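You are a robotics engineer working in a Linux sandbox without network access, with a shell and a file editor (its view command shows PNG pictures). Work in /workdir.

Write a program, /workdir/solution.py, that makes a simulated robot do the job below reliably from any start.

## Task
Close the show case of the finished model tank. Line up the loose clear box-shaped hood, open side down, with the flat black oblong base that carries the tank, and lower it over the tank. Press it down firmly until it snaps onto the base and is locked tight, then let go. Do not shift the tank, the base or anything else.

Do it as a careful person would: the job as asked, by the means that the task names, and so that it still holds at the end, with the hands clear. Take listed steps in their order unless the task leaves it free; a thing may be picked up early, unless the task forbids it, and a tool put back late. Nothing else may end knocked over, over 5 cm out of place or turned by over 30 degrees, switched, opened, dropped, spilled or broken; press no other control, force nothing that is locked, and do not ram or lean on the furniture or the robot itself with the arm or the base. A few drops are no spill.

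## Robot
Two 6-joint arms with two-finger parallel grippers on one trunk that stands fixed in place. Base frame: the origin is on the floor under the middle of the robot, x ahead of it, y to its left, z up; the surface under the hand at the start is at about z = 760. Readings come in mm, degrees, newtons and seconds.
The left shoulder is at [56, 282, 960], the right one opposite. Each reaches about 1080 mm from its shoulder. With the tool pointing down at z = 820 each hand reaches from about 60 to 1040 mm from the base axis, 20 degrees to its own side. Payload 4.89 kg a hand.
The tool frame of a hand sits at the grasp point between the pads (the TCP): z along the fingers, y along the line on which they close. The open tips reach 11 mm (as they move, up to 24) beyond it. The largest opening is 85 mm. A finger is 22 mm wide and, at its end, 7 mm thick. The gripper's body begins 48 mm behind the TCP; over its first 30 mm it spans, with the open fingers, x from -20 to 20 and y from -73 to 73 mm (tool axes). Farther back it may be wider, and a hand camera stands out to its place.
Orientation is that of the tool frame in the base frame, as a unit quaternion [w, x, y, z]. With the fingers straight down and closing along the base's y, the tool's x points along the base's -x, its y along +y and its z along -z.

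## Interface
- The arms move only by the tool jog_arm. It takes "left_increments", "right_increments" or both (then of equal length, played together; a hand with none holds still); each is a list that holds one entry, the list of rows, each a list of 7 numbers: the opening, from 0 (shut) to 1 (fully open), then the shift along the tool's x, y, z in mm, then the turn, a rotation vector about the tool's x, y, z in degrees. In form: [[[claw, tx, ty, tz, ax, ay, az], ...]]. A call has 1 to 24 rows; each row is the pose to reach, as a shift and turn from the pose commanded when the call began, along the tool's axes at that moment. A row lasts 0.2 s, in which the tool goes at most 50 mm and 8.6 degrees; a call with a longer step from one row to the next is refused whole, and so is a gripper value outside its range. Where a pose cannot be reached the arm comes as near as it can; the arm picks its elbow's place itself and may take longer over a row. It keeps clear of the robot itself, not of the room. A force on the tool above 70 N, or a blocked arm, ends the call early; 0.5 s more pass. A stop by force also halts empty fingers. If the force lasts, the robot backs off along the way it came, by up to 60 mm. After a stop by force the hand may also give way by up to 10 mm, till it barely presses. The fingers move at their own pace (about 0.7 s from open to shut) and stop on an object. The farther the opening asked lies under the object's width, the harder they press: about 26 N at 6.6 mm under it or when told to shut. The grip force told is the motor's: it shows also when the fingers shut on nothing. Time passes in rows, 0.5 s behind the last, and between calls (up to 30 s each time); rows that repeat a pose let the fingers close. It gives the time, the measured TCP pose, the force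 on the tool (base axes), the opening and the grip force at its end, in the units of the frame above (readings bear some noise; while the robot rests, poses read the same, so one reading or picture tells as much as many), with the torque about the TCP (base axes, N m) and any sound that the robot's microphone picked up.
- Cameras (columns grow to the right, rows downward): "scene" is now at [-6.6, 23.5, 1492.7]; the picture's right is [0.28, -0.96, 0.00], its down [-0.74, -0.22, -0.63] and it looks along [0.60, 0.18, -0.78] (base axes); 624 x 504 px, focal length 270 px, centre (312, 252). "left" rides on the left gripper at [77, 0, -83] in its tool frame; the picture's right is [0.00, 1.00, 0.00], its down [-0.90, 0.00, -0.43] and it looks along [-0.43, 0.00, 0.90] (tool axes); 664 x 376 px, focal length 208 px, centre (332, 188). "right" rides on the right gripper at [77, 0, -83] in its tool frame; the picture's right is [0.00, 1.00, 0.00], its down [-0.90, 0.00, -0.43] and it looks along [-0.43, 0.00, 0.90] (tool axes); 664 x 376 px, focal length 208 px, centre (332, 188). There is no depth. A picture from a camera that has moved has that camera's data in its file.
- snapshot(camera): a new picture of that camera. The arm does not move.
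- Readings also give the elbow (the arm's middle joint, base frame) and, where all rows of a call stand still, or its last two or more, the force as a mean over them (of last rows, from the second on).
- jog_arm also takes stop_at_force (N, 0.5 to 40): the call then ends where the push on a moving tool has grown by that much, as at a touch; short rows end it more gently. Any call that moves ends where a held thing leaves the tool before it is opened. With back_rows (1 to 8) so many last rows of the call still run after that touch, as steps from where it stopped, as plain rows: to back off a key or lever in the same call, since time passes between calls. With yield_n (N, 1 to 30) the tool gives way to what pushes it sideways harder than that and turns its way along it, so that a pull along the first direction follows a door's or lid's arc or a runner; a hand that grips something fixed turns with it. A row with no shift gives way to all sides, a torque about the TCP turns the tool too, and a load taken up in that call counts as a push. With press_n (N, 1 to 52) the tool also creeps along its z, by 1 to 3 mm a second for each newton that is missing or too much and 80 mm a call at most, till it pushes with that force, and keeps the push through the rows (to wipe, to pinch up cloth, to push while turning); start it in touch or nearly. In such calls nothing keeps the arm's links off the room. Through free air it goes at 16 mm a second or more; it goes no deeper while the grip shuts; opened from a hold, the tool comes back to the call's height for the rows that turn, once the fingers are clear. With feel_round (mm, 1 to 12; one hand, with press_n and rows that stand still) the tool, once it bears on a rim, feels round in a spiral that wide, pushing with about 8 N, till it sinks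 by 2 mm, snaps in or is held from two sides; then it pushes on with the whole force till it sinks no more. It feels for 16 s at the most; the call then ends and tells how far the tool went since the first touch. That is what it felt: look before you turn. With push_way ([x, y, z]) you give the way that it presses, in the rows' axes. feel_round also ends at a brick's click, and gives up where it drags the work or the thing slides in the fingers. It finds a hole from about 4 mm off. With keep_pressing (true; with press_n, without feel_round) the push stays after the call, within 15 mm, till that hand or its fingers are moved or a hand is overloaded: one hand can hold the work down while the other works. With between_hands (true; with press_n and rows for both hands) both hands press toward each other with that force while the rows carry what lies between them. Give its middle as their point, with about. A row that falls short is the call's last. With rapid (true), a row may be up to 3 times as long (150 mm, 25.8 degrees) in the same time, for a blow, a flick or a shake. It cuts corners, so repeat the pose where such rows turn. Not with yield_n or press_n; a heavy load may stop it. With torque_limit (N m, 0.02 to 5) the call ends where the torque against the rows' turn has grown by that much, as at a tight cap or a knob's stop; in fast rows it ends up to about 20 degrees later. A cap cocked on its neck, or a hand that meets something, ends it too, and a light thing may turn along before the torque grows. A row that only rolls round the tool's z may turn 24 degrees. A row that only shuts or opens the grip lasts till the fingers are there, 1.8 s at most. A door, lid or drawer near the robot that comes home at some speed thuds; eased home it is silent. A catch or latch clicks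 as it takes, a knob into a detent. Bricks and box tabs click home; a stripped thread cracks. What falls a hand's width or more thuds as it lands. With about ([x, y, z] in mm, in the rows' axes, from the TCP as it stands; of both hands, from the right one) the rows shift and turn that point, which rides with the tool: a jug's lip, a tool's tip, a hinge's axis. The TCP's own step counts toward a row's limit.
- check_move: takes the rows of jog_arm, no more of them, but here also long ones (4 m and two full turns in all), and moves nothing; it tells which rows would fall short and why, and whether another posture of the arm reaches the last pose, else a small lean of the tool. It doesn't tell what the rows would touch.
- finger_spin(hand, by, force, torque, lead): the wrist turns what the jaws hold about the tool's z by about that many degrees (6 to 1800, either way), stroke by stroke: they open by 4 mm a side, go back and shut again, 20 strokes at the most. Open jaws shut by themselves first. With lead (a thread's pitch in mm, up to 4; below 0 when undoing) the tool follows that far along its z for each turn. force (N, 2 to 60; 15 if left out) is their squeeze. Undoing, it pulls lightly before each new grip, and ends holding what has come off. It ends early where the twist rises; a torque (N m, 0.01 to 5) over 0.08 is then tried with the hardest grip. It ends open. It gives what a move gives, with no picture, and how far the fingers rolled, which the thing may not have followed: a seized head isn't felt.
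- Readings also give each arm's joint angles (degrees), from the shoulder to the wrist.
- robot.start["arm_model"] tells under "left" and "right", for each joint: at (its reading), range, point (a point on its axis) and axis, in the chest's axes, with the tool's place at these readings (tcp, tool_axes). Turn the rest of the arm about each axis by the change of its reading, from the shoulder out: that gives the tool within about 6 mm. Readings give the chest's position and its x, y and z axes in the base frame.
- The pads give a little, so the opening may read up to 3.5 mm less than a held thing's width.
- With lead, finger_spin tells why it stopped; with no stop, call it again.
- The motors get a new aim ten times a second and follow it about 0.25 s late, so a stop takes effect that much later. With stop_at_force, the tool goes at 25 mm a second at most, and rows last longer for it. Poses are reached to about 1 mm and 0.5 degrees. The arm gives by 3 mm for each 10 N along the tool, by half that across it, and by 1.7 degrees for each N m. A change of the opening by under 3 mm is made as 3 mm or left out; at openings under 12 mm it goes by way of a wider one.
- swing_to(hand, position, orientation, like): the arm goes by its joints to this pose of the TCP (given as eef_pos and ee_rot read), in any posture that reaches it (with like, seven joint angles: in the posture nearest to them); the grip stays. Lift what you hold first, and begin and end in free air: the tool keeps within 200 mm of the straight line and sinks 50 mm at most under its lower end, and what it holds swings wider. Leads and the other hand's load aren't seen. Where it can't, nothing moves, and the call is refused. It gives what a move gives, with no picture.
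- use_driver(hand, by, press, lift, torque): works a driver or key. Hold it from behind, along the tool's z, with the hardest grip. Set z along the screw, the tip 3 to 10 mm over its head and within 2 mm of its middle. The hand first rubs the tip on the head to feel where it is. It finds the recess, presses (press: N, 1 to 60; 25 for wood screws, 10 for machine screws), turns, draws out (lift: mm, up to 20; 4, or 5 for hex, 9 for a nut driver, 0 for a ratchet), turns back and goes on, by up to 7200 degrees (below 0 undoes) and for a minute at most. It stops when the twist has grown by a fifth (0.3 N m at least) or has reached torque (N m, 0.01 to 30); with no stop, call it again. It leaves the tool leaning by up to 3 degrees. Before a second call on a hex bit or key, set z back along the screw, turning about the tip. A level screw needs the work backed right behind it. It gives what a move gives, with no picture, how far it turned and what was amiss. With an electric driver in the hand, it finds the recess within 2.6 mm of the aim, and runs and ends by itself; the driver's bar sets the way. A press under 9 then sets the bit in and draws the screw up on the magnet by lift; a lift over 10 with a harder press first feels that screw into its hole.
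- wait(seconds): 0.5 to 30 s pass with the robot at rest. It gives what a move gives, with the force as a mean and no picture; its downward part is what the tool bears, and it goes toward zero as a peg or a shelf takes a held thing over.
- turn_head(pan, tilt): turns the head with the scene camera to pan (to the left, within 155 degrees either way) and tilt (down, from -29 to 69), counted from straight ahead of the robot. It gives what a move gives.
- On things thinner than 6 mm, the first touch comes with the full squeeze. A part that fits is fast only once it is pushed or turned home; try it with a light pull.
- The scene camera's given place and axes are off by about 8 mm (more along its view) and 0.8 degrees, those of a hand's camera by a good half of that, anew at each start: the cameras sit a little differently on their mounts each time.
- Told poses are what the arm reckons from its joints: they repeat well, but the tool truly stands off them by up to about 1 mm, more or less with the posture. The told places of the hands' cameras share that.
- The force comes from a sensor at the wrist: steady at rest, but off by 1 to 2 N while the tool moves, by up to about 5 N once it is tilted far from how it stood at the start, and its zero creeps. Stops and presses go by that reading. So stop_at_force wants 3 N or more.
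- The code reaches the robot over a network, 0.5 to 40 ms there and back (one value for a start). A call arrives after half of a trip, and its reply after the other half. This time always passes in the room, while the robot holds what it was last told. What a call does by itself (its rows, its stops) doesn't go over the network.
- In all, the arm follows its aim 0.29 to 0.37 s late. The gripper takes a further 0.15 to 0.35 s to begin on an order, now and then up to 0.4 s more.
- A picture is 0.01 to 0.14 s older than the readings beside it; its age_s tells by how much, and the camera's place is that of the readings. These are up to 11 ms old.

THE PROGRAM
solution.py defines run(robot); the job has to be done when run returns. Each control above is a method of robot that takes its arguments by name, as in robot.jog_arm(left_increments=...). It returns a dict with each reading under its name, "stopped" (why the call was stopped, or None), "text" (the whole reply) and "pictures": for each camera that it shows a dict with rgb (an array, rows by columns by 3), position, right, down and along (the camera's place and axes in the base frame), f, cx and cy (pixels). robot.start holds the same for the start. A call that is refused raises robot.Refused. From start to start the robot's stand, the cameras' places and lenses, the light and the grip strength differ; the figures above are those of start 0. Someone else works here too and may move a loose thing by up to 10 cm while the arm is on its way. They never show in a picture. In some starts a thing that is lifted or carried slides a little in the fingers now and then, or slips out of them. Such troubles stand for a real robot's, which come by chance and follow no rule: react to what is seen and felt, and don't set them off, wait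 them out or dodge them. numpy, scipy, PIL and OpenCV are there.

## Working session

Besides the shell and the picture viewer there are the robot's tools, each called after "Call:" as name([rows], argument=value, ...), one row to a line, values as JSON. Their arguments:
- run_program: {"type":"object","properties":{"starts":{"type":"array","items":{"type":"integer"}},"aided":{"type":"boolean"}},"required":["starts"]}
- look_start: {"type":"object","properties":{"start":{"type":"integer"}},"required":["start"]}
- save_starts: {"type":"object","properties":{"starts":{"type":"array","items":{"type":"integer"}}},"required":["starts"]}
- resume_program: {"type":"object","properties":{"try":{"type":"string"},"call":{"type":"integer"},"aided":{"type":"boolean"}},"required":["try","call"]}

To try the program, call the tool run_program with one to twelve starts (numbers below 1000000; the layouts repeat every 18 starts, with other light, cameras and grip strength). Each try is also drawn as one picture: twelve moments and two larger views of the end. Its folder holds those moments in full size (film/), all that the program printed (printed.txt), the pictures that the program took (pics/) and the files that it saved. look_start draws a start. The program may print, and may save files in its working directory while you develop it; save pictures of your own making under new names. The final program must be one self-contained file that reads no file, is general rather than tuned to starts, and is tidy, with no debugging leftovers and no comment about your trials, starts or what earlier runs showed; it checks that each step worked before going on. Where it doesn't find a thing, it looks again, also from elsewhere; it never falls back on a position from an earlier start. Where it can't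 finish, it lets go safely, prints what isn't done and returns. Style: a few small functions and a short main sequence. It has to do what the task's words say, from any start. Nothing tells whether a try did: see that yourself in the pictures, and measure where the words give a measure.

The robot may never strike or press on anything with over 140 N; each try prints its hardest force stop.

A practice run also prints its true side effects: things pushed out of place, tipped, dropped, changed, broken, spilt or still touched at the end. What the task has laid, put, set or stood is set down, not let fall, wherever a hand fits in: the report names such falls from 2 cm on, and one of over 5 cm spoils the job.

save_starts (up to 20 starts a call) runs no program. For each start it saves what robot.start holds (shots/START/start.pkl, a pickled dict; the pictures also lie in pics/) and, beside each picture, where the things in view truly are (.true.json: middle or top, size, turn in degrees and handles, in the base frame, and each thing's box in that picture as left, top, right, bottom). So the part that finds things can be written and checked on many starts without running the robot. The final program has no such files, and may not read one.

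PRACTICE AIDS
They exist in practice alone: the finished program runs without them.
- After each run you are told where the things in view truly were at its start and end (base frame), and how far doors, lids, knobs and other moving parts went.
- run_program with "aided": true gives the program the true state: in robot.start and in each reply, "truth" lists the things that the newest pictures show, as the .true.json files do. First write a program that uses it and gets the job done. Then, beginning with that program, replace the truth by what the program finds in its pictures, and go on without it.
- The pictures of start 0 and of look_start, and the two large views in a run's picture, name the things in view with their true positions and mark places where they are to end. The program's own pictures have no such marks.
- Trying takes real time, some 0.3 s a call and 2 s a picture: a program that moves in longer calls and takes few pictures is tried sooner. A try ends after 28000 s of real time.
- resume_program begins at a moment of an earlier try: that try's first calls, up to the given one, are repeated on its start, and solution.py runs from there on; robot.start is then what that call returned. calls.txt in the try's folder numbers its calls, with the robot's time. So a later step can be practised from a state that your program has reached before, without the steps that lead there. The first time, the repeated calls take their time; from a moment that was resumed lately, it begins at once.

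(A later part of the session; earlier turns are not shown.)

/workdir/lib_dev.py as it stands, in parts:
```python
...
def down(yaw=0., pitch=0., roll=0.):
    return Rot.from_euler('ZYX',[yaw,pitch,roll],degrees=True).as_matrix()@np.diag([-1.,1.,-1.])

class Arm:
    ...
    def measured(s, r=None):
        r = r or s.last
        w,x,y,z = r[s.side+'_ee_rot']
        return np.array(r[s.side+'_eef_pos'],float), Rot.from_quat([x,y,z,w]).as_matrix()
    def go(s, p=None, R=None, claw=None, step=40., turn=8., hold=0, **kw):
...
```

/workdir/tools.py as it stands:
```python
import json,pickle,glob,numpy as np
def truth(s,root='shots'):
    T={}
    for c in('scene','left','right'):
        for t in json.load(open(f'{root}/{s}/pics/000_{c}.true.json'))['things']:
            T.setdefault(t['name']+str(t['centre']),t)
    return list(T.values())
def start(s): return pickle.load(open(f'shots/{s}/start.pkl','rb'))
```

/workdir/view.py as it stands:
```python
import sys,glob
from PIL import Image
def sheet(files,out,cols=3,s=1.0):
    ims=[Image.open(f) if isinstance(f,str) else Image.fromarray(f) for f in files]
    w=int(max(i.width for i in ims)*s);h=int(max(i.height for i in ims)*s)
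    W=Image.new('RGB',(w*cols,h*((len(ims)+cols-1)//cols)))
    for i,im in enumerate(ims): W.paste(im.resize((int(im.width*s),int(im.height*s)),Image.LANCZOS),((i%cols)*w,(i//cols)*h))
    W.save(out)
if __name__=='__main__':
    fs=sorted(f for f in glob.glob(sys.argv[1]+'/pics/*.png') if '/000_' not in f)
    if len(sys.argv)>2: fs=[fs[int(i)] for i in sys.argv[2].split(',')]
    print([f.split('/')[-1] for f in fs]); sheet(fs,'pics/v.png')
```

```bash
cd /workdir; head -12 runs/004_start8/printed.txt | cut -c1-330; python3 view.py runs/004_start8 2,3,4,5,6,9; for s in 1 2 3 4 5 6 7 9 10 11 12; do grep -h "^shut" runs/004_start$s/printed.txt | cut -c1-130; done
```

```text
above [719.1, -50.4, 851.7] [0.0, 0.0, 1.0, 0.0] [-0.5, 0.2, -0.1] [-0.04, -0.06, 0.01] 85.1 0.1 {'stopped': None, 'time': 4.6}
    [('show case', [880.0, 80.0, 766.0], 90.0, 0), ('show case hood', [720.0, -50.0, 786.0], 90.0, 0), ('finished model tank', [865.0, 80.0, 783.0], 90.0, 0)]
down [720.2, -50.4, 797.1] [0.0, 0.0, 1.0, 0.0] [-0.1, -0.2, 0.4] [0.02, -0.03, 0.01] 85.1 0.0 {'stopped': None, 'time': 7.5}
    [('show case', [880.0, 80.0, 766.0], 90.0, 0), ('show case hood', [720.0, -50.0, 786.0], 90.0, 0), ('finished model tank', [865.0, 80.0, 783.0], 90.0, 0)]
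shut [720.1, -50.3, 797.2] [0.001, 0.0, 1.0, -0.001] [-0.5, -0.2, 0.4] [0.03, -0.08, 0.01] 78.7 22.0 {'stopped': None, 'time': 9.3}
    [('show case', [880.0, 80.0, 766.0], 90.0, 0), ('show case hood', [720.0, -50.0, 786.0], 90.0, 0), ('finished model tank', [865.0, 80.0, 783.0], 90.0, 0)]
lift [720.0, -50.2, 881.9] [0.0, 0.0, 1.0, 0.0] [0.3, 0.4, -1.4] [-0.08, 0.04, -0.01] 78.7 22.2 {'stopped': None, 'time': 11.2}
    [('show case', [880.0, 80.0, 766.0], 90.0, 0), ('show case hood', [720.0, -50.0, 871.0], 90.0, 0), ('finished model tank', [865.0, 80.0, 783.0], 90.0, 0)]
over [841.3, 48.5, 881.3] [-0.001, 0.0, 1.0, -0.001] [-0.1, -0.2, -0.3] [0.0, -0.02, 0.01] 68.5 0.0 {'stopped': 'stopped in row 5 (left hand): the held thing left the tool; the commanded pose is now the measured one', 'time': 12.9, 'heard': 'thud', 'stopped in row 5 (left hand)': 'the held thing left the tool; the commanded pose
    [('show case', [880.0, 80.0, 766.0], 90.0, 0), ('finished model tank', [865.0, 80.0, 783.0], 90.0, 0), ('show case hood', [778.0, -4.0, 786.0], 90.0, 0)]
low [880.3, 80.9, 816.3] [0.001, 0.0, 1.0, -0.002] [-0.7, 0.9, 2.8] [-0.09, 0.02, -0.02] 71.2 0.6 {'stopped': None, 'time': 15.4}
    [('show case', [880.0, 80.0, 766.0], 90.0, 0), ('finished model tank', [865.0, 80.0, 783.0], 90.0, 0), ('show case hood', [787.0, 10.0, 815.0], 96.0, 27)]
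['008_left.png', '010_left.png', '013_left.png', '015_left.png', '018_left.png', '034_left.png']
shut [719.7, -50.0, 797.0] [0.0, 0.0, 1.0, -0.001] [-0.1, 0.5, 0.4] [-0.06, -0.02, 0.01] 68.5 0.0 {'stopped': None, 'time': 10.0}
shut [720.1, -50.2, 797.6] [-0.001, -0.001, 1.0, 0.001] [0.2, 0.5, 0.2] [-0.09, 0.03, 0.01] 68.4 0.0 {'stopped': None, 'time': 10.
shut [719.9, -50.6, 797.7] [0.001, 0.001, 1.0, 0.0] [0.3, -0.1, 0.4] [-0.02, -0.08, -0.02] 78.8 30.3 {'stopped': None, 'time': 9.1
shut [719.9, -49.8, 797.3] [0.0, 0.0, 1.0, 0.001] [0.4, 0.5, -0.2] [-0.08, 0.06, 0.0] 78.8 39.8 {'stopped': None, 'time': 9.8}
shut [719.6, -50.4, 797.0] [0.0, 0.0, 1.0, 0.0] [-0.8, 0.1, -0.7] [-0.02, -0.1, 0.02] 68.3 0.0 {'stopped': None, 'time': 9.3}
shut [720.1, -50.3, 797.3] [0.001, 0.0, 1.0, -0.001] [-0.4, 0.2, 0.6] [-0.03, -0.06, 0.03] 68.4 0.0 {'stopped': None, 'time': 9.6}
shut [719.8, -50.0, 797.0] [-0.001, 0.0, 1.0, 0.0] [-0.9, 0.0, 1.7] [0.11, -0.1, 0.03] 78.8 41.7 {'stopped': None, 'time': 9.7}
shut [719.8, -50.1, 796.7] [0.0, 0.0, 1.0, 0.0] [-0.4, 0.3, 0.2] [-0.04, -0.06, 0.01] 68.4 0.0 {'stopped': None, 'time': 10.0}
shut [719.6, -50.1, 796.9] [0.0, 0.0, 1.0, 0.0] [-0.1, 0.2, 0.2] [-0.02, 0.0, 0.0] 68.4 0.1 {'stopped': None, 'time': 9.5}
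shut [720.0, -49.8, 797.6] [-0.001, 0.001, 1.0, 0.0] [0.1, 0.0, 0.6] [0.07, -0.04, 0.0] 78.8 30.3 {'stopped': None, 'time': 9.5}
shut [720.2, -49.4, 797.0] [0.0, 0.0, 1.0, -0.001] [-0.4, 0.1, 0.1] [-0.02, -0.07, 0.0] 68.3 0.1 {'stopped': None, 'time': 9.7}
```

View /workdir/pics/v.png

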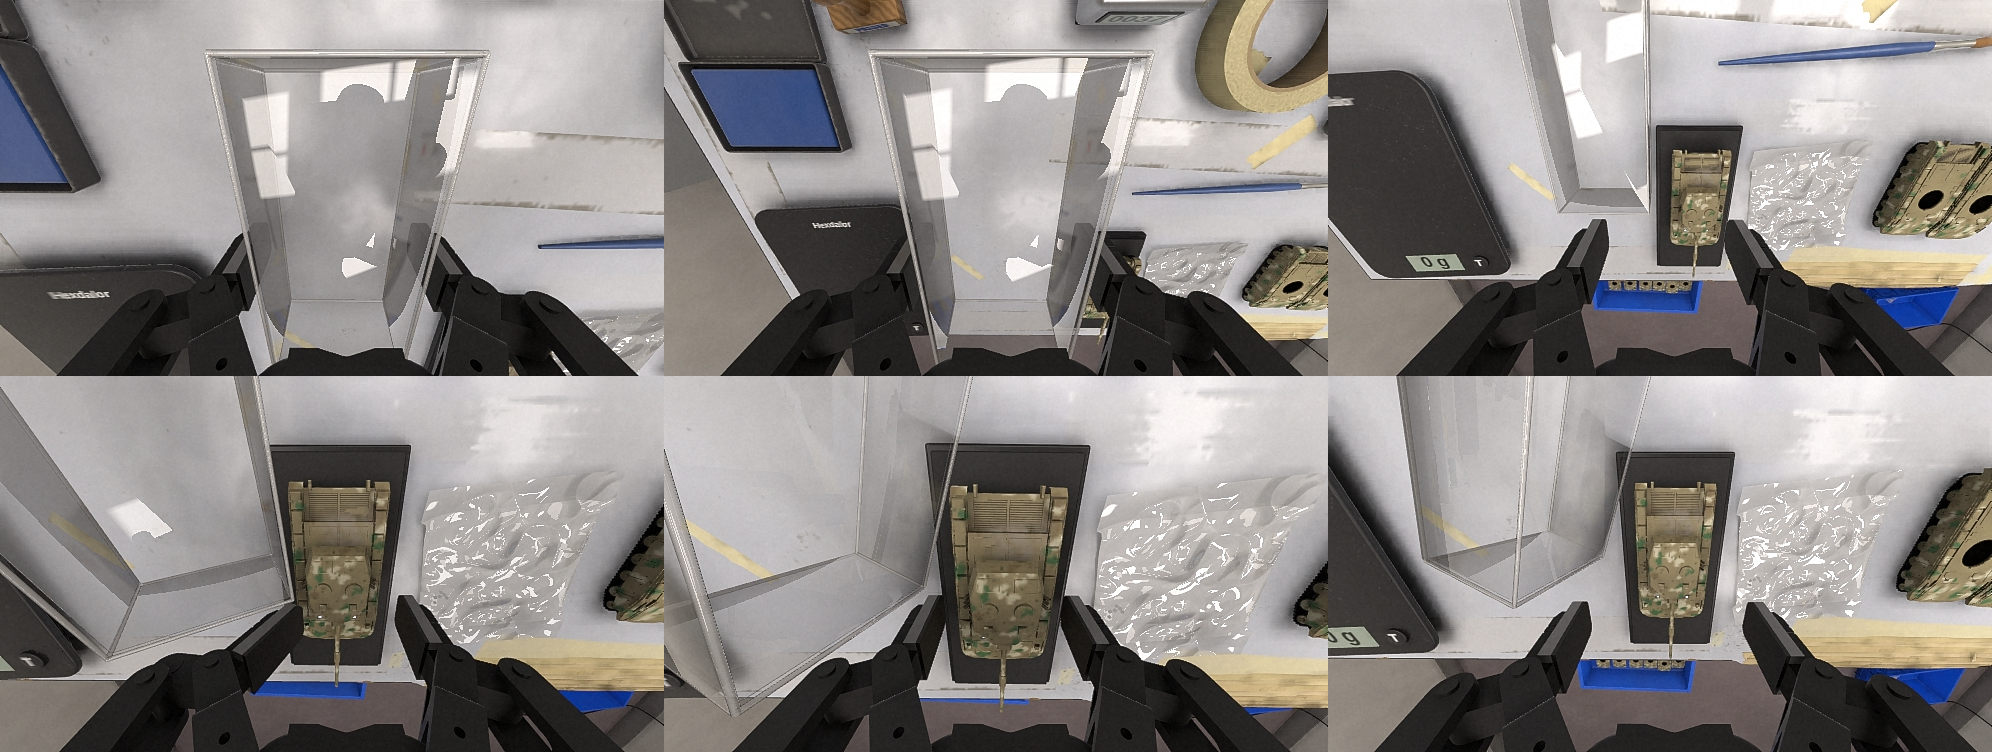

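```bash
cd /workdir; cat > gen_exp.py <<'E'
from tools import *
offs=[(1,0,0),(2,0,0),(3,0,0),(0,1,0),(0,2,0),(0,3,0),(0,0,1),(0,0,2),(-1.5,-1.5,0),(-4,0,0),(-2,0,0),(0,-2,0)]
tab=[(start(s)['left_eef_pos'],o) for s,o in zip([1,2,3,4,5,6,7,9,10,11,12,13],offs)]
src=open('lib_dev.py').read()+f"\nTAB={tab}\n"+'''
def run(robot):
    a=Arm(robot,'left'); o=Arm(robot,'right')
    off=(0,0,0)
    for p,q in TAB:
        if np.linalg.norm(a.p-p)<2: off=q
    out=open('out.txt','w'); P=lambda *x:print(*x,file=out,flush=True)
    P('OFF',off)
    log=[]; T={}
    def say(n,r):
        P(n,r['left_eef_pos'],r['left_ft_force'],r['left_ft_torque'],r['left_gripper_width'],r['left_finger_force'],(r['stopped'] or '')[-95:-50],r.get('heard',''))
        return r
    def shot(tag):
        r=robot.snapshot(camera='left'); r['last']=a.last; r['tag']=tag; log.append(r)
        for t in r['truth']:
            if t['name'] in('show case','show case hood','finished model tank'):
                v=(t['centre'],t['yaw'],t['tilt'])
                if T.get(t['name'])!=v: P('   ',tag,t['name'],v)
                T[t['name']]=v
    def at(n,dz,dx=0):
        c,y,_=T[n]; y=(y-90+90)%180-90
        return np.array(c)+[dx*math.cos(math.radians(y)),dx*math.sin(math.radians(y)),dz],y
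    H,B='show case hood','show case'
    def job():
        o.go([480,-450,1080])
        a.go([600,30,1080],down(0,15),hold=1); shot('survey')
        a.go([680,130,1020],down(0,5),hold=1); shot('survey')
        p,y=at(B,150,-40); a.go(p,down(y),hold=1); shot('base')
        p,y=at(B,90,-10); a.go(p,down(y+45),hold=1); shot('base')
        p,y=at(B,90,-10); a.go(p,down(y-45),hold=1); shot('base')
        for k in range(3):
            p,y=at(H,120); a.go(p,down(y),hold=1); shot('hood')
            if T[H][2]>3: return
            p,y=at(H,60); a.go(p,down(y),hold=1); shot('hood')
            p,y=at(H,45); a.go(p,down(y),hold=1); shot('hood')
            p,y=at(H,8); say('down',a.go(p,down(y),stop_at_force=6))
            say('shut',a.go(claw=0.8,hold=3)); shot('grip')
            if a.last['left_gripper_width']<76: a.go(claw=1,hold=2); a.go(a.p+[0,0,70]); continue
            g=a.measured()[0]-at(H,0)[0]
            r=say('lift',a.go(a.p+[0,0,65],hold=1)); shot('lift')
            if not r['stopped']:
                p,y=at(B,85+g[2]); r=say('over',a.go(p,down(y),step=25,hold=1)); shot('over')
            if not r['stopped']:
                p,y=at(B,38+g[2]); p=p+[off[0]+g[0],off[1]+g[1],0]
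                r=a.go(p,down(y+off[2]),step=15,hold=1)
            if not r['stopped']: break
            a.go(a.p+[0,0,60],claw=1,hold=1); shot('dropped')
        else: return
        e=p-a.measured()[0]; say('low',a.go(a.p+e,hold=1)); shot('low')
        say('touch',a.go(a.p-[0,0,12],step=1,stop_at_force=4))
        for f in (8,12,16,20):
            r=a.go(hold=5,press_n=f); say('press%d'%f,r)
            a.p[2]=a.measured()[0][2]
            if r.get('heard'): break
        shot('pressed')
        a.go(claw=1,hold=3); a.go(a.p+[0,0,70],hold=1); shot('end')
    job()
    pickle.dump(log,open('log.pkl','wb'))
'''
open('solution.py','w').write(src)
E
python3 gen_exp.py && python3 -m py_compile solution.py && grep -c "OFF" solution.py
```

```text
1
```

Call:
run_program(starts=[1,2,3,4,5,6,7,9,10,11,12,13], aided=true)

```text
start 1: the program ran to its end; ended at 42 s after 36 calls; force stops 0; side effects: none; picture: runs/005_start1/film.png
truly, at the start (base frame, mm): show case middle [780.0, 80.0, 766.0], turned 90.0 degrees; model tank hull middle [759.0, 310.0, 771.0], turned 88.0 degrees; model tank hull middle [764.0, 364.0, 771.0], turned 87.0 degrees; dusting brush middle [638.0, 205.0, 765.0], turned 94.0 degrees; ink pad middle [525.0, -250.0, 768.0], turned 90.0 degrees; bench scale middle [765.0, -225.0, 769.0], turned 93.0 degrees; nearly empty bag of model parts middle [775.0, 196.0, 765.0]; model tank hull middle [754.0, 499.0, 771.0], turned 85.0 degrees; inspection stamp middle [490.0, -150.0, 794.0], turned 98.0 degrees; grey turret tray middle [515.0, 335.0, 768.0], turned 90.0 degrees; show case hood middle [620.0, -50.0, 786.0], turned 90.0 degrees; model turret middle [515.0, 336.0, 773.0], turned 92.0 degrees; model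 turret middle [515.0, 388.0, 773.0], turned 92.0 degrees; model turret middle [515.0, 283.0, 773.0], turned 91.0 degrees; foil snippet middle [684.0, 542.0, 760.0], its own corners [[692.0, 533.0, 760.0], [694.0, 549.0, 760.0], [676.0, 551.0, 760.0], [674.0, 535.0, 760.0]], 100% lying open; foil offcut middle [642.0, 548.0, 760.0], its own corners [[670.0, 509.0, 760.0], [661.0, 593.0, 760.0], [617.0, 589.0, 760.0], [615.0, 503.0, 760.0]], 100% lying open
truly, at the end (base frame, mm): show case middle [781.0, 80.0, 766.0], turned 90.0 degrees; show case hood middle [783.0, 77.0, 798.0], turned 90.0 degrees; model turret middle [796.0, 80.0, 796.0], turned 90.0 degrees; finished model tank middle [766.0, 80.0, 783.0], turned 90.0 degrees; nearly empty bag of model parts middle [775.0, 196.0, 765.0]; dusting brush middle [638.0, 205.0, 765.0], turned 94.0 degrees; model tank hull middle [759.0, 310.0, 771.0], turned 88.0 degrees; bench scale tare button middle [848.0, -166.0, 779.0], slid to -0.0 (shut 0.0, open 2.0); model tank hull middle [764.0, 364.0, 771.0], turned 87.0 degrees; masking tape middle [505.0, 165.0, 772.0], turned 110.0 degrees; zero button middle [468.0, 60.0, 807.0], slid to -0.0 (shut 0.0, open 4.0); bench scale middle [765.0, -225.0, 769.0], turned 93.0 degrees; tally counter middle [473.0, 40.0, 782.0], turned 90.0 degrees; count button middle [468.0, 25.0, 807.0], slid to -0.0 (shut 0.0, open 5.0); model turret middle [515.0, 283.0, 773.0], turned 91.0 degrees; ink pad middle [525.0, -250.0, 768.0], turned 90.0 degrees
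truly, parts that move: count button slides from 0 (shut) to 5 (open) mm: -0 at the start, -0 to -0 on the way, -0 at the end; zero button slides from 0 (shut) to 4 (open) mm: -0 at the start, -0 to -0 on the way, -0 at the end; bench scale tare button slides from 0 (shut) to 2 (open) mm: -0 at the start, -0 to -0 on the way, -0 at the end

start 2: the program ran to its end; ended at 43 s after 36 calls; force stops 0; side effects: none; picture: runs/005_start2/film.png
truly, at the start (base frame, mm): show case middle [780.0, 130.0, 766.0], turned 90.0 degrees; model turret middle [515.0, 333.0, 773.0], turned 91.0 degrees; model turret middle [515.0, 386.0, 773.0], turned 92.0 degrees; inspection stamp middle [490.0, -100.0, 794.0], turned 98.0 degrees; ink pad middle [525.0, -200.0, 768.0], turned 90.0 degrees; show case hood middle [620.0, 0.0, 786.0], turned 90.0 degrees; grey turret tray middle [515.0, 385.0, 768.0], turned 90.0 degrees; model turret middle [515.0, 438.0, 773.0], turned 92.0 degrees; masking tape middle [505.0, 215.0, 772.0], turned 110.0 degrees; dusting brush middle [638.0, 255.0, 765.0], turned 94.0 degrees; bench scale middle [765.0, -175.0, 769.0], turned 93.0 degrees; zero button middle [468.0, 110.0, 807.0], slid to -0.0 (shut 0.0, open 4.0); count button middle [468.0, 75.0, 807.0], slid to -0.0 (shut 0.0, open 5.0); tally counter middle [473.0, 90.0, 782.0], turned 90.0 degrees; model tank hull middle [759.0, 360.0, 771.0], turned 88.0 degrees; bench scale tare button middle [848.0, -116.0, 779.0], slid to -0.0 (shut 0.0, open 2.0)
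truly, at the end (base frame, mm): show case middle [781.0, 130.0, 766.0], turned 90.0 degrees; show case hood middle [784.0, 128.0, 798.0], turned 90.0 degrees; model turret middle [796.0, 130.0, 796.0], turned 90.0 degrees; finished model tank middle [766.0, 130.0, 783.0], turned 90.0 degrees; nearly empty bag of model parts middle [775.0, 246.0, 765.0]; dusting brush middle [638.0, 255.0, 765.0], turned 94.0 degrees; model tank hull middle [759.0, 360.0, 771.0], turned 88.0 degrees; bench scale tare button middle [848.0, -116.0, 779.0], slid to -0.0 (shut 0.0, open 2.0); model tank hull middle [764.0, 414.0, 771.0], turned 87.0 degrees; masking tape middle [505.0, 215.0, 772.0], turned 110.0 degrees; bench scale middle [765.0, -175.0, 769.0], turned 93.0 degrees; zero button middle [468.0, 110.0, 807.0], slid to -0.0 (shut 0.0, open 4.0); tally counter middle [473.0, 90.0, 782.0], turned 90.0 degrees; count button middle [468.0, 75.0, 807.0], slid to -0.0 (shut 0.0, open 5.0); model turret middle [515.0, 333.0, 773.0], turned 91.0 degrees; inspection stamp middle [490.0, -100.0, 794.0], turned 98.0 degrees
truly, parts that move: zero button slides from 0 (shut) to 4 (open) mm: -0 at the start, -0 to -0 on the way, -0 at the end; count button slides from 0 (shut) to 5 (open) mm: -0 at the start, -0 to -0 on the way, -0 at the end; bench scale tare button slides from 0 (shut) to 2 (open) mm: -0 at the start, -0 to -0 on the way, -0 at the end

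start 3: the program ran to its end; ended at 41 s after 35 calls; force stops 0; side effects: none; picture: runs/005_start3/film.png
truly, at the start (base frame, mm): show case middle [830.0, 80.0, 766.0], turned 90.0 degrees; model turret middle [565.0, 283.0, 773.0], turned 91.0 degrees; masking tape middle [555.0, 165.0, 772.0], turned 110.0 degrees; model turret middle [565.0, 336.0, 773.0], turned 92.0 degrees; dusting brush middle [688.0, 205.0, 765.0], turned 94.0 degrees; grey turret tray middle [565.0, 335.0, 768.0], turned 90.0 degrees; model turret middle [565.0, 388.0, 773.0], turned 92.0 degrees; zero button middle [518.0, 60.0, 807.0], slid to -0.0 (shut 0.0, open 4.0); inspection stamp middle [540.0, -150.0, 794.0], turned 98.0 degrees; count button middle [518.0, 25.0, 807.0], slid to -0.0 (shut 0.0, open 5.0); tally counter middle [523.0, 40.0, 782.0], turned 90.0 degrees; model tank hull middle [809.0, 310.0, 771.0], turned 88.0 degrees; ink pad middle [575.0, -250.0, 768.0], turned 90.0 degrees; show case hood middle [670.0, -50.0, 786.0], turned 90.0 degrees; nearly empty bag of model parts middle [825.0, 196.0, 765.0]; model tank hull middle [814.0, 364.0, 771.0], turned 87.0 degrees
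truly, at the end (base frame, mm): show case middle [832.0, 79.0, 766.0], turned 90.0 degrees; show case hood middle [832.0, 79.0, 794.0], turned 90.0 degrees; model turret middle [846.0, 78.0, 796.0], turned 90.0 degrees; finished model tank middle [816.0, 78.0, 783.0], turned 90.0 degrees; nearly empty bag of model parts middle [825.0, 196.0, 765.0]; dusting brush middle [688.0, 205.0, 765.0], turned 94.0 degrees; model tank hull middle [809.0, 310.0, 771.0], turned 88.0 degrees; bench scale tare button middle [898.0, -166.0, 779.0], slid to -0.0 (shut 0.0, open 2.0); model tank hull middle [814.0, 364.0, 771.0], turned 87.0 degrees; masking tape middle [555.0, 165.0, 772.0], turned 110.0 degrees; bench scale middle [815.0, -225.0, 769.0], turned 93.0 degrees; zero button middle [518.0, 60.0, 807.0], slid to -0.0 (shut 0.0, open 4.0); tally counter middle [523.0, 40.0, 782.0], turned 90.0 degrees; count button middle [518.0, 25.0, 807.0], slid to -0.0 (shut 0.0, open 5.0); model turret middle [565.0, 283.0, 773.0], turned 91.0 degrees; inspection stamp middle [540.0, -150.0, 794.0], turned 98.0 degrees
truly, parts that move: zero button slides from 0 (shut) to 4 (open) mm: -0 at the start, -0 to -0 on the way, -0 at the end; count button slides from 0 (shut) to 5 (open) mm: -0 at the start, -0 to -0 on the way, -0 at the end; bench scale tare button slides from 0 (shut) to 2 (open) mm: -0 at the start, -0 to -0 on the way, -0 at the end

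start 4: the program ran to its end; ended at 44 s after 36 calls; force stops 0; side effects: none; picture: runs/005_start4/film.png
truly, at the start (base frame, mm): show case middle [880.0, 80.0, 766.0], turned 90.0 degrees; ink pad middle [625.0, -250.0, 768.0], turned 90.0 degrees; inspection stamp middle [590.0, -150.0, 794.0], turned 98.0 degrees; show case hood middle [720.0, -50.0, 786.0], turned 90.0 degrees; model turret middle [615.0, 336.0, 773.0], turned 92.0 degrees; model turret middle [615.0, 388.0, 773.0], turned 92.0 degrees; model turret middle [615.0, 283.0, 773.0], turned 91.0 degrees; bench scale middle [865.0, -225.0, 769.0], turned 93.0 degrees; grey turret tray middle [615.0, 335.0, 768.0], turned 90.0 degrees; count button middle [568.0, 25.0, 807.0], slid to -0.0 (shut 0.0, open 5.0); masking tape middle [605.0, 165.0, 772.0], turned 110.0 degrees; dusting brush middle [738.0, 205.0, 765.0], turned 94.0 degrees; tally counter middle [573.0, 40.0, 782.0], turned 90.0 degrees; zero button middle [568.0, 60.0, 807.0], slid to -0.0 (shut 0.0, open 4.0); bench scale tare button middle [948.0, -166.0, 779.0], slid to -0.0 (shut 0.0, open 2.0); model tank hull middle [859.0, 310.0, 771.0], turned 88.0 degrees
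truly, at the end (base frame, mm): show case middle [880.0, 80.0, 766.0], turned 90.0 degrees; show case hood middle [880.0, 80.0, 794.0], turned 90.0 degrees; model turret middle [896.0, 80.0, 796.0], turned 90.0 degrees; finished model tank middle [865.0, 80.0, 783.0], turned 90.0 degrees; nearly empty bag of model parts middle [875.0, 196.0, 765.0]; dusting brush middle [738.0, 205.0, 765.0], turned 94.0 degrees; model tank hull middle [859.0, 310.0, 771.0], turned 88.0 degrees; bench scale tare button middle [948.0, -166.0, 779.0], slid to -0.0 (shut 0.0, open 2.0); model tank hull middle [864.0, 364.0, 771.0], turned 87.0 degrees; masking tape middle [605.0, 165.0, 772.0], turned 110.0 degrees; zero button middle [568.0, 60.0, 807.0], slid to -0.0 (shut 0.0, open 4.0); bench scale middle [865.0, -225.0, 769.0], turned 93.0 degrees; tally counter middle [573.0, 40.0, 782.0], turned 90.0 degrees; count button middle [568.0, 25.0, 807.0], slid to -0.0 (shut 0.0, open 5.0); model turret middle [615.0, 283.0, 773.0], turned 91.0 degrees; inspection stamp middle [590.0, -150.0, 794.0], turned 98.0 degrees
truly, parts that move: count button slides from 0 (shut) to 5 (open) mm: -0 at the start, -0 to -0 on the way, -0 at the end; zero button slides from 0 (shut) to 4 (open) mm: -0 at the start, -0 to -0 on the way, -0 at the end; bench scale tare button slides from 0 (shut) to 2 (open) mm: -0 at the start, -0 to -0 on the way, -0 at the end

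start 5: the program ran to its end; ended at 42 s after 36 calls; force stops 0; side effects: none; picture: runs/005_start5/film.png
truly, at the start (base frame, mm): show case middle [780.0, 80.0, 766.0], turned 90.0 degrees; dusting brush middle [638.0, 205.0, 765.0], turned 94.0 degrees; ink pad middle [525.0, -250.0, 768.0], turned 90.0 degrees; model tank hull middle [759.0, 310.0, 771.0], turned 88.0 degrees; inspection stamp middle [490.0, -150.0, 794.0], turned 98.0 degrees; model turret middle [515.0, 283.0, 773.0], turned 91.0 degrees; grey turret tray middle [515.0, 335.0, 768.0], turned 90.0 degrees; model turret middle [515.0, 336.0, 773.0], turned 92.0 degrees; model tank hull middle [764.0, 364.0, 771.0], turned 87.0 degrees; model turret middle [515.0, 388.0, 773.0], turned 92.0 degrees; masking tape middle [505.0, 165.0, 772.0], turned 110.0 degrees; nearly empty bag of model parts middle [775.0, 196.0, 765.0]; show case hood middle [620.0, -50.0, 786.0], turned 90.0 degrees; model turret middle [795.0, 80.0, 796.0], turned 90.0 degrees; finished model tank middle [765.0, 80.0, 783.0], turned 90.0 degrees; zero button middle [468.0, 60.0, 807.0], slid to -0.0 (shut 0.0, open 4.0)
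truly, at the end (base frame, mm): show case middle [780.0, 80.0, 766.0], turned 90.0 degrees; show case hood middle [781.0, 82.0, 798.0], turned 90.0 degrees; model turret middle [795.0, 80.0, 796.0], turned 90.0 degrees; finished model tank middle [765.0, 80.0, 783.0], turned 90.0 degrees; nearly empty bag of model parts middle [775.0, 196.0, 765.0]; dusting brush middle [638.0, 205.0, 765.0], turned 94.0 degrees; model tank hull middle [759.0, 310.0, 771.0], turned 88.0 degrees; bench scale tare button middle [848.0, -166.0, 779.0], slid to -0.0 (shut 0.0, open 2.0); model tank hull middle [764.0, 364.0, 771.0], turned 87.0 degrees; masking tape middle [505.0, 165.0, 772.0], turned 110.0 degrees; zero button middle [468.0, 60.0, 807.0], slid to -0.0 (shut 0.0, open 4.0); tally counter middle [473.0, 40.0, 782.0], turned 90.0 degrees; bench scale middle [765.0, -225.0, 769.0], turned 93.0 degrees; count button middle [468.0, 25.0, 807.0], slid to -0.0 (shut 0.0, open 5.0); model turret middle [515.0, 283.0, 773.0], turned 91.0 degrees; ink pad middle [525.0, -250.0, 768.0], turned 90.0 degrees
truly, parts that move: zero button slides from 0 (shut) to 4 (open) mm: -0 at the start, -0 to -0 on the way, -0 at the end; count button slides from 0 (shut) to 5 (open) mm: -0 at the start, -0 to -0 on the way, -0 at the end; bench scale tare button slides from 0 (shut) to 2 (open) mm: -0 at the start, -0 to -0 on the way, -0 at the end

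start 6: the program ran to its end; ended at 44 s after 36 calls; force stops 0; side effects: none; picture: runs/005_start6/film.png
truly, at the start (base frame, mm): show case middle [780.0, 130.0, 766.0], turned 90.0 degrees; dusting brush middle [638.0, 255.0, 765.0], turned 94.0 degrees; masking tape middle [505.0, 215.0, 772.0], turned 110.0 degrees; model turret middle [515.0, 333.0, 773.0], turned 91.0 degrees; model turret middle [515.0, 386.0, 773.0], turned 92.0 degrees; grey turret tray middle [515.0, 385.0, 768.0], turned 90.0 degrees; zero button middle [468.0, 110.0, 807.0], slid to -0.0 (shut 0.0, open 4.0); model turret middle [515.0, 438.0, 773.0], turned 92.0 degrees; count button middle [468.0, 75.0, 807.0], slid to -0.0 (shut 0.0, open 5.0); inspection stamp middle [490.0, -100.0, 794.0], turned 98.0 degrees; tally counter middle [473.0, 90.0, 782.0], turned 90.0 degrees; model tank hull middle [759.0, 360.0, 771.0], turned 88.0 degrees; ink pad middle [525.0, -200.0, 768.0], turned 90.0 degrees; nearly empty bag of model parts middle [775.0, 246.0, 765.0]; model turret middle [795.0, 130.0, 796.0], turned 90.0 degrees; finished model tank middle [765.0, 130.0, 783.0], turned 90.0 degrees
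truly, at the end (base frame, mm): show case middle [780.0, 130.0, 766.0], turned 90.0 degrees; show case hood middle [782.0, 135.0, 798.0], turned 90.0 degrees; model turret middle [796.0, 130.0, 796.0], turned 90.0 degrees; finished model tank middle [765.0, 130.0, 783.0], turned 90.0 degrees; nearly empty bag of model parts middle [775.0, 246.0, 765.0]; dusting brush middle [638.0, 255.0, 765.0], turned 94.0 degrees; model tank hull middle [759.0, 360.0, 771.0], turned 88.0 degrees; bench scale tare button middle [848.0, -116.0, 779.0], slid to -0.0 (shut 0.0, open 2.0); model tank hull middle [764.0, 414.0, 771.0], turned 87.0 degrees; masking tape middle [505.0, 215.0, 772.0], turned 110.0 degrees; zero button middle [468.0, 110.0, 807.0], slid to -0.0 (shut 0.0, open 4.0); tally counter middle [473.0, 90.0, 782.0], turned 90.0 degrees; count button middle [468.0, 75.0, 807.0], slid to -0.0 (shut 0.0, open 5.0); bench scale middle [765.0, -175.0, 769.0], turned 93.0 degrees; model turret middle [515.0, 333.0, 773.0], turned 91.0 degrees; grey turret tray middle [515.0, 385.0, 768.0], turned 90.0 degrees
truly, parts that move: zero button slides from 0 (shut) to 4 (open) mm: -0 at the start, -0 to -0 on the way, -0 at the end; count button slides from 0 (shut) to 5 (open) mm: -0 at the start, -0 to -0 on the way, -0 at the end; bench scale tare button slides from 0 (shut) to 2 (open) mm: -0 at the start, -0 to -0 on the way, -0 at the end

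start 7: the program ran to its end; ended at 43 s after 36 calls; force stops 0; side effects: none; picture: runs/005_start7/film.png
truly, at the start (base frame, mm): show case middle [830.0, 80.0, 766.0], turned 90.0 degrees; inspection stamp middle [540.0, -150.0, 794.0], turned 98.0 degrees; show case hood middle [670.0, -50.0, 786.0], turned 90.0 degrees; ink pad middle [575.0, -250.0, 768.0], turned 90.0 degrees; bench scale middle [815.0, -225.0, 769.0], turned 93.0 degrees; model turret middle [565.0, 283.0, 773.0], turned 91.0 degrees; count button middle [518.0, 25.0, 807.0], slid to -0.0 (shut 0.0, open 5.0); masking tape middle [555.0, 165.0, 772.0], turned 110.0 degrees; model turret middle [565.0, 336.0, 773.0], turned 92.0 degrees; zero button middle [518.0, 60.0, 807.0], slid to -0.0 (shut 0.0, open 4.0); grey turret tray middle [565.0, 335.0, 768.0], turned 90.0 degrees; tally counter middle [523.0, 40.0, 782.0], turned 90.0 degrees; bench scale tare button middle [898.0, -166.0, 779.0], slid to -0.0 (shut 0.0, open 2.0); dusting brush middle [688.0, 205.0, 765.0], turned 94.0 degrees; model turret middle [565.0, 388.0, 773.0], turned 92.0 degrees; model turret middle [845.0, 80.0, 796.0], turned 90.0 degrees
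truly, at the end (base frame, mm): show case middle [831.0, 80.0, 766.0], turned 90.0 degrees; show case hood middle [831.0, 80.0, 798.0], turned 91.0 degrees; model turret middle [846.0, 80.0, 796.0], turned 90.0 degrees; finished model tank middle [816.0, 80.0, 783.0], turned 90.0 degrees; nearly empty bag of model parts middle [825.0, 196.0, 765.0]; dusting brush middle [688.0, 205.0, 765.0], turned 94.0 degrees; model tank hull middle [809.0, 310.0, 771.0], turned 88.0 degrees; bench scale tare button middle [898.0, -166.0, 779.0], slid to -0.0 (shut 0.0, open 2.0); model tank hull middle [814.0, 364.0, 771.0], turned 87.0 degrees; masking tape middle [555.0, 165.0, 772.0], turned 110.0 degrees; zero button middle [518.0, 60.0, 807.0], slid to -0.0 (shut 0.0, open 4.0); bench scale middle [815.0, -225.0, 769.0], turned 93.0 degrees; tally counter middle [523.0, 40.0, 782.0], turned 90.0 degrees; count button middle [518.0, 25.0, 807.0], slid to -0.0 (shut 0.0, open 5.0); model turret middle [565.0, 283.0, 773.0], turned 91.0 degrees; inspection stamp middle [540.0, -150.0, 794.0], turned 98.0 degrees
truly, parts that move: count button slides from 0 (shut) to 5 (open) mm: -0 at the start, -0 to -0 on the way, -0 at the end; zero button slides from 0 (shut) to 4 (open) mm: -0 at the start, -0 to -0 on the way, -0 at the end; bench scale tare button slides from 0 (shut) to 2 (open) mm: -0 at the start, -0 to -0 on the way, -0 at the end

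start 9: the program ran to its end; ended at 44 s after 36 calls; force stops 0; side effects: none; picture: runs/005_start9/film.png
truly, at the start (base frame, mm): show case middle [780.0, 80.0, 766.0], turned 90.0 degrees; bench scale middle [765.0, -225.0, 769.0], turned 93.0 degrees; show case hood middle [620.0, -50.0, 786.0], turned 90.0 degrees; ink pad middle [525.0, -250.0, 768.0], turned 90.0 degrees; model tank hull middle [764.0, 364.0, 771.0], turned 87.0 degrees; bench scale tare button middle [848.0, -166.0, 779.0], slid to -0.0 (shut 0.0, open 2.0); model tank hull middle [759.0, 310.0, 771.0], turned 88.0 degrees; inspection stamp middle [490.0, -150.0, 794.0], turned 98.0 degrees; model tank hull middle [754.0, 499.0, 771.0], turned 85.0 degrees; dusting brush middle [638.0, 205.0, 765.0], turned 94.0 degrees; grey turret tray middle [515.0, 335.0, 768.0], turned 90.0 degrees; foil snippet middle [684.0, 542.0, 760.0], its own corners [[692.0, 533.0, 760.0], [694.0, 549.0, 760.0], [676.0, 551.0, 760.0], [674.0, 535.0, 760.0]], 100% lying open; model turret middle [515.0, 388.0, 773.0], turned 92.0 degrees; model turret middle [515.0, 336.0, 773.0], turned 92.0 degrees; foil offcut middle [642.0, 548.0, 760.0], its own corners [[670.0, 509.0, 760.0], [661.0, 593.0, 760.0], [617.0, 589.0, 760.0], [615.0, 503.0, 760.0]], 100% lying open; foil snippet middle [685.0, 562.0, 760.0], its own corners [[695.0, 558.0, 760.0], [693.0, 570.0, 760.0], [675.0, 566.0, 760.0], [677.0, 554.0, 760.0]], 100% lying open
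truly, at the end (base frame, mm): show case middle [781.0, 80.0, 766.0], turned 90.0 degrees; show case hood middle [781.0, 79.0, 798.0], turned 92.0 degrees; model turret middle [796.0, 80.0, 796.0], turned 90.0 degrees; finished model tank middle [766.0, 80.0, 783.0], turned 90.0 degrees; nearly empty bag of model parts middle [775.0, 196.0, 765.0]; dusting brush middle [638.0, 205.0, 765.0], turned 94.0 degrees; model tank hull middle [759.0, 310.0, 771.0], turned 88.0 degrees; bench scale tare button middle [848.0, -166.0, 779.0], slid to -0.0 (shut 0.0, open 2.0); model tank hull middle [764.0, 364.0, 771.0], turned 87.0 degrees; masking tape middle [505.0, 165.0, 772.0], turned 110.0 degrees; zero button middle [468.0, 60.0, 807.0], slid to -0.0 (shut 0.0, open 4.0); bench scale middle [765.0, -225.0, 769.0], turned 93.0 degrees; tally counter middle [473.0, 40.0, 782.0], turned 90.0 degrees; count button middle [468.0, 25.0, 807.0], slid to -0.0 (shut 0.0, open 5.0); model turret middle [515.0, 283.0, 773.0], turned 91.0 degrees; ink pad middle [525.0, -250.0, 768.0], turned 90.0 degrees
truly, parts that move: bench scale tare button slides from 0 (shut) to 2 (open) mm: -0 at the start, -0 to -0 on the way, -0 at the end; count button slides from 0 (shut) to 5 (open) mm: -0 at the start, -0 to -0 on the way, -0 at the end; zero button slides from 0 (shut) to 4 (open) mm: -0 at the start, -0 to -0 on the way, -0 at the end

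start 10: the program ran to its end; ended at 43 s after 36 calls; force stops 0; side effects: none; picture: runs/005_start10/film.png
truly, at the start (base frame, mm): show case middle [780.0, 130.0, 766.0], turned 90.0 degrees; ink pad middle [525.0, -200.0, 768.0], turned 90.0 degrees; bench scale middle [765.0, -175.0, 769.0], turned 93.0 degrees; inspection stamp middle [490.0, -100.0, 794.0], turned 98.0 degrees; model tank hull middle [759.0, 360.0, 771.0], turned 88.0 degrees; dusting brush middle [638.0, 255.0, 765.0], turned 94.0 degrees; model tank hull middle [764.0, 414.0, 771.0], turned 87.0 degrees; show case hood middle [620.0, 0.0, 786.0], turned 90.0 degrees; nearly empty bag of model parts middle [775.0, 246.0, 765.0]; bench scale tare button middle [848.0, -116.0, 779.0], slid to -0.0 (shut 0.0, open 2.0); model turret middle [795.0, 130.0, 796.0], turned 90.0 degrees; grey turret tray middle [515.0, 385.0, 768.0], turned 90.0 degrees; model turret middle [515.0, 333.0, 773.0], turned 91.0 degrees; model turret middle [515.0, 386.0, 773.0], turned 92.0 degrees; finished model tank middle [765.0, 130.0, 783.0], turned 90.0 degrees; masking tape middle [505.0, 215.0, 772.0], turned 110.0 degrees
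truly, at the end (base frame, mm): show case middle [780.0, 130.0, 766.0], turned 90.0 degrees; show case hood middle [779.0, 127.0, 798.0], turned 90.0 degrees; model turret middle [796.0, 130.0, 796.0], turned 90.0 degrees; finished model tank middle [765.0, 130.0, 783.0], turned 90.0 degrees; nearly empty bag of model parts middle [775.0, 246.0, 765.0]; dusting brush middle [638.0, 255.0, 765.0], turned 94.0 degrees; model tank hull middle [759.0, 360.0, 771.0], turned 88.0 degrees; bench scale tare button middle [848.0, -116.0, 779.0], slid to -0.0 (shut 0.0, open 2.0); model tank hull middle [764.0, 414.0, 771.0], turned 87.0 degrees; masking tape middle [505.0, 215.0, 772.0], turned 110.0 degrees; zero button middle [468.0, 110.0, 807.0], slid to -0.0 (shut 0.0, open 4.0); bench scale middle [765.0, -175.0, 769.0], turned 93.0 degrees; tally counter middle [473.0, 90.0, 782.0], turned 90.0 degrees; count button middle [468.0, 75.0, 807.0], slid to -0.0 (shut 0.0, open 5.0); model turret middle [515.0, 333.0, 773.0], turned 91.0 degrees; inspection stamp middle [490.0, -100.0, 794.0], turned 98.0 degrees
truly, parts that move: bench scale tare button slides from 0 (shut) to 2 (open) mm: -0 at the start, -0 to -0 on the way, -0 at the end; zero button slides from 0 (shut) to 4 (open) mm: -0 at the start, -0 to -0 on the way, -0 at the end; count button slides from 0 (shut) to 5 (open) mm: -0 at the start, -0 to -0 on the way, -0 at the end

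start 11: the program ran to its end; ended at 43 s after 36 calls; force stops 0; side effects: none; picture: runs/005_start11/film.png
truly, at the start (base frame, mm): show case middle [830.0, 80.0, 766.0], turned 90.0 degrees; inspection stamp middle [540.0, -150.0, 794.0], turned 98.0 degrees; ink pad middle [575.0, -250.0, 768.0], turned 90.0 degrees; dusting brush middle [688.0, 205.0, 765.0], turned 94.0 degrees; masking tape middle [555.0, 165.0, 772.0], turned 110.0 degrees; model turret middle [565.0, 283.0, 773.0], turned 91.0 degrees; model turret middle [565.0, 336.0, 773.0], turned 92.0 degrees; grey turret tray middle [565.0, 335.0, 768.0], turned 90.0 degrees; zero button middle [518.0, 60.0, 807.0], slid to -0.0 (shut 0.0, open 4.0); show case hood middle [670.0, -50.0, 786.0], turned 90.0 degrees; model turret middle [565.0, 388.0, 773.0], turned 92.0 degrees; count button middle [518.0, 25.0, 807.0], slid to -0.0 (shut 0.0, open 5.0); model tank hull middle [809.0, 310.0, 771.0], turned 88.0 degrees; tally counter middle [523.0, 40.0, 782.0], turned 90.0 degrees; model turret middle [845.0, 80.0, 796.0], turned 90.0 degrees; nearly empty bag of model parts middle [825.0, 196.0, 765.0]
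truly, at the end (base frame, mm): show case middle [831.0, 80.0, 766.0], turned 90.0 degrees; show case hood middle [827.0, 80.0, 796.0], turned 90.0 degrees; model turret middle [846.0, 80.0, 796.0], turned 90.0 degrees; finished model tank middle [816.0, 80.0, 783.0], turned 90.0 degrees; nearly empty bag of model parts middle [825.0, 196.0, 765.0]; dusting brush middle [688.0, 205.0, 765.0], turned 94.0 degrees; model tank hull middle [809.0, 310.0, 771.0], turned 88.0 degrees; bench scale tare button middle [898.0, -166.0, 779.0], slid to -0.0 (shut 0.0, open 2.0); model tank hull middle [814.0, 364.0, 771.0], turned 87.0 degrees; masking tape middle [555.0, 165.0, 772.0], turned 110.0 degrees; zero button middle [518.0, 60.0, 807.0], slid to -0.0 (shut 0.0, open 4.0); tally counter middle [523.0, 40.0, 782.0], turned 90.0 degrees; count button middle [518.0, 25.0, 807.0], slid to -0.0 (shut 0.0, open 5.0); bench scale middle [815.0, -225.0, 769.0], turned 93.0 degrees; model turret middle [565.0, 283.0, 773.0], turned 91.0 degrees; inspection stamp middle [540.0, -150.0, 794.0], turned 98.0 degrees
truly, parts that move: zero button slides from 0 (shut) to 4 (open) mm: -0 at the start, -0 to -0 on the way, -0 at the end; count button slides from 0 (shut) to 5 (open) mm: -0 at the start, -0 to -0 on the way, -0 at the end; bench scale tare button slides from 0 (shut) to 2 (open) mm: -0 at the start, -0 to -0 on the way, -0 at the end

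start 12: the program ran to its end; ended at 42 s after 36 calls; force stops 0; side effects: none; picture: runs/005_start12/film.png
truly, at the start (base frame, mm): show case middle [780.0, 80.0, 766.0], turned 90.0 degrees; inspection stamp middle [490.0, -150.0, 794.0], turned 98.0 degrees; show case hood middle [620.0, -50.0, 786.0], turned 90.0 degrees; ink pad middle [525.0, -250.0, 768.0], turned 90.0 degrees; count button middle [468.0, 25.0, 807.0], slid to -0.0 (shut 0.0, open 5.0); model turret middle [515.0, 283.0, 773.0], turned 91.0 degrees; model turret middle [515.0, 336.0, 773.0], turned 92.0 degrees; bench scale middle [765.0, -225.0, 769.0], turned 93.0 degrees; grey turret tray middle [515.0, 335.0, 768.0], turned 90.0 degrees; model turret middle [515.0, 388.0, 773.0], turned 92.0 degrees; dusting brush middle [638.0, 205.0, 765.0], turned 94.0 degrees; zero button middle [468.0, 60.0, 807.0], slid to -0.0 (shut 0.0, open 4.0); tally counter middle [473.0, 40.0, 782.0], turned 90.0 degrees; masking tape middle [505.0, 165.0, 772.0], turned 110.0 degrees; model tank hull middle [759.0, 310.0, 771.0], turned 88.0 degrees; model tank hull middle [764.0, 364.0, 771.0], turned 87.0 degrees
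truly, at the end (base frame, mm): show case middle [780.0, 80.0, 766.0], turned 90.0 degrees; show case hood middle [779.0, 78.0, 798.0], turned 90.0 degrees; model turret middle [796.0, 80.0, 796.0], turned 90.0 degrees; finished model tank middle [765.0, 80.0, 783.0], turned 90.0 degrees; nearly empty bag of model parts middle [775.0, 196.0, 765.0]; dusting brush middle [638.0, 205.0, 765.0], turned 94.0 degrees; model tank hull middle [759.0, 310.0, 771.0], turned 88.0 degrees; bench scale tare button middle [848.0, -166.0, 779.0], slid to -0.0 (shut 0.0, open 2.0); model tank hull middle [764.0, 364.0, 771.0], turned 87.0 degrees; masking tape middle [505.0, 165.0, 772.0], turned 110.0 degrees; zero button middle [468.0, 60.0, 807.0], slid to -0.0 (shut 0.0, open 4.0); bench scale middle [765.0, -225.0, 769.0], turned 93.0 degrees; tally counter middle [473.0, 40.0, 782.0], turned 90.0 degrees; count button middle [468.0, 25.0, 807.0], slid to -0.0 (shut 0.0, open 5.0); model turret middle [515.0, 283.0, 773.0], turned 91.0 degrees; ink pad middle [525.0, -250.0, 768.0], turned 90.0 degrees
truly, parts that move: count button slides from 0 (shut) to 5 (open) mm: -0 at the start, -0 to -0 on the way, -0 at the end; zero button slides from 0 (shut) to 4 (open) mm: -0 at the start, -0 to -0 on the way, -0 at the end; bench scale tare button slides from 0 (shut) to 2 (open) mm: -0 at the start, -0 to -0 on the way, -0 at the end

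start 13: the program ran to its end; ended at 42 s after 36 calls; force stops 0; side effects: none; picture: runs/005_start13/film.png
truly, at the start (base frame, mm): show case middle [780.0, 130.0, 766.0], turned 90.0 degrees; model tank hull middle [764.0, 414.0, 771.0], turned 87.0 degrees; model tank hull middle [759.0, 360.0, 771.0], turned 88.0 degrees; ink pad middle [525.0, -200.0, 768.0], turned 90.0 degrees; model tank hull middle [754.0, 549.0, 771.0], turned 85.0 degrees; dusting brush middle [638.0, 255.0, 765.0], turned 94.0 degrees; inspection stamp middle [490.0, -100.0, 794.0], turned 98.0 degrees; nearly empty bag of model parts middle [775.0, 246.0, 765.0]; grey turret tray middle [515.0, 385.0, 768.0], turned 90.0 degrees; bench scale middle [765.0, -175.0, 769.0], turned 93.0 degrees; foil snippet middle [684.0, 592.0, 760.0], its own corners [[692.0, 583.0, 760.0], [694.0, 599.0, 760.0], [676.0, 601.0, 760.0], [674.0, 585.0, 760.0]], 100% lying open; model turret middle [515.0, 386.0, 773.0], turned 92.0 degrees; model turret middle [515.0, 438.0, 773.0], turned 92.0 degrees; foil offcut middle [642.0, 598.0, 760.0], its own corners [[670.0, 559.0, 760.0], [661.0, 643.0, 760.0], [617.0, 639.0, 760.0], [615.0, 553.0, 760.0]], 100% lying open; model turret middle [515.0, 333.0, 773.0], turned 91.0 degrees; show case hood middle [620.0, 0.0, 786.0], turned 90.0 degrees
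truly, at the end (base frame, mm): show case middle [781.0, 130.0, 766.0], turned 90.0 degrees; show case hood middle [781.0, 127.0, 797.0], turned 90.0 degrees; model turret middle [796.0, 130.0, 796.0], turned 90.0 degrees; finished model tank middle [766.0, 130.0, 783.0], turned 90.0 degrees; nearly empty bag of model parts middle [775.0, 246.0, 765.0]; dusting brush middle [638.0, 255.0, 765.0], turned 94.0 degrees; model tank hull middle [759.0, 360.0, 771.0], turned 88.0 degrees; bench scale tare button middle [848.0, -116.0, 779.0], slid to -0.0 (shut 0.0, open 2.0); model tank hull middle [764.0, 414.0, 771.0], turned 87.0 degrees; masking tape middle [505.0, 215.0, 772.0], turned 110.0 degrees; bench scale middle [765.0, -175.0, 769.0], turned 93.0 degrees; tally counter middle [473.0, 90.0, 782.0], turned 90.0 degrees; count button middle [468.0, 75.0, 807.0], slid to -0.0 (shut 0.0, open 5.0); model turret middle [515.0, 333.0, 773.0], turned 91.0 degrees; inspection stamp middle [490.0, -100.0, 794.0], turned 98.0 degrees; grey turret tray middle [515.0, 385.0, 768.0], turned 90.0 degrees
truly, parts that move: count button slides from 0 (shut) to 5 (open) mm: -0 at the start, -0 to -0 on the way, -0 at the end; zero button slides from 0 (shut) to 4 (open) mm: -0 at the start, -0 to -0 on the way, -0 at the end; bench scale tare button slides from 0 (shut) to 2 (open) mm: -0 at the start, -0 to -0 on the way, -0 at the end
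```

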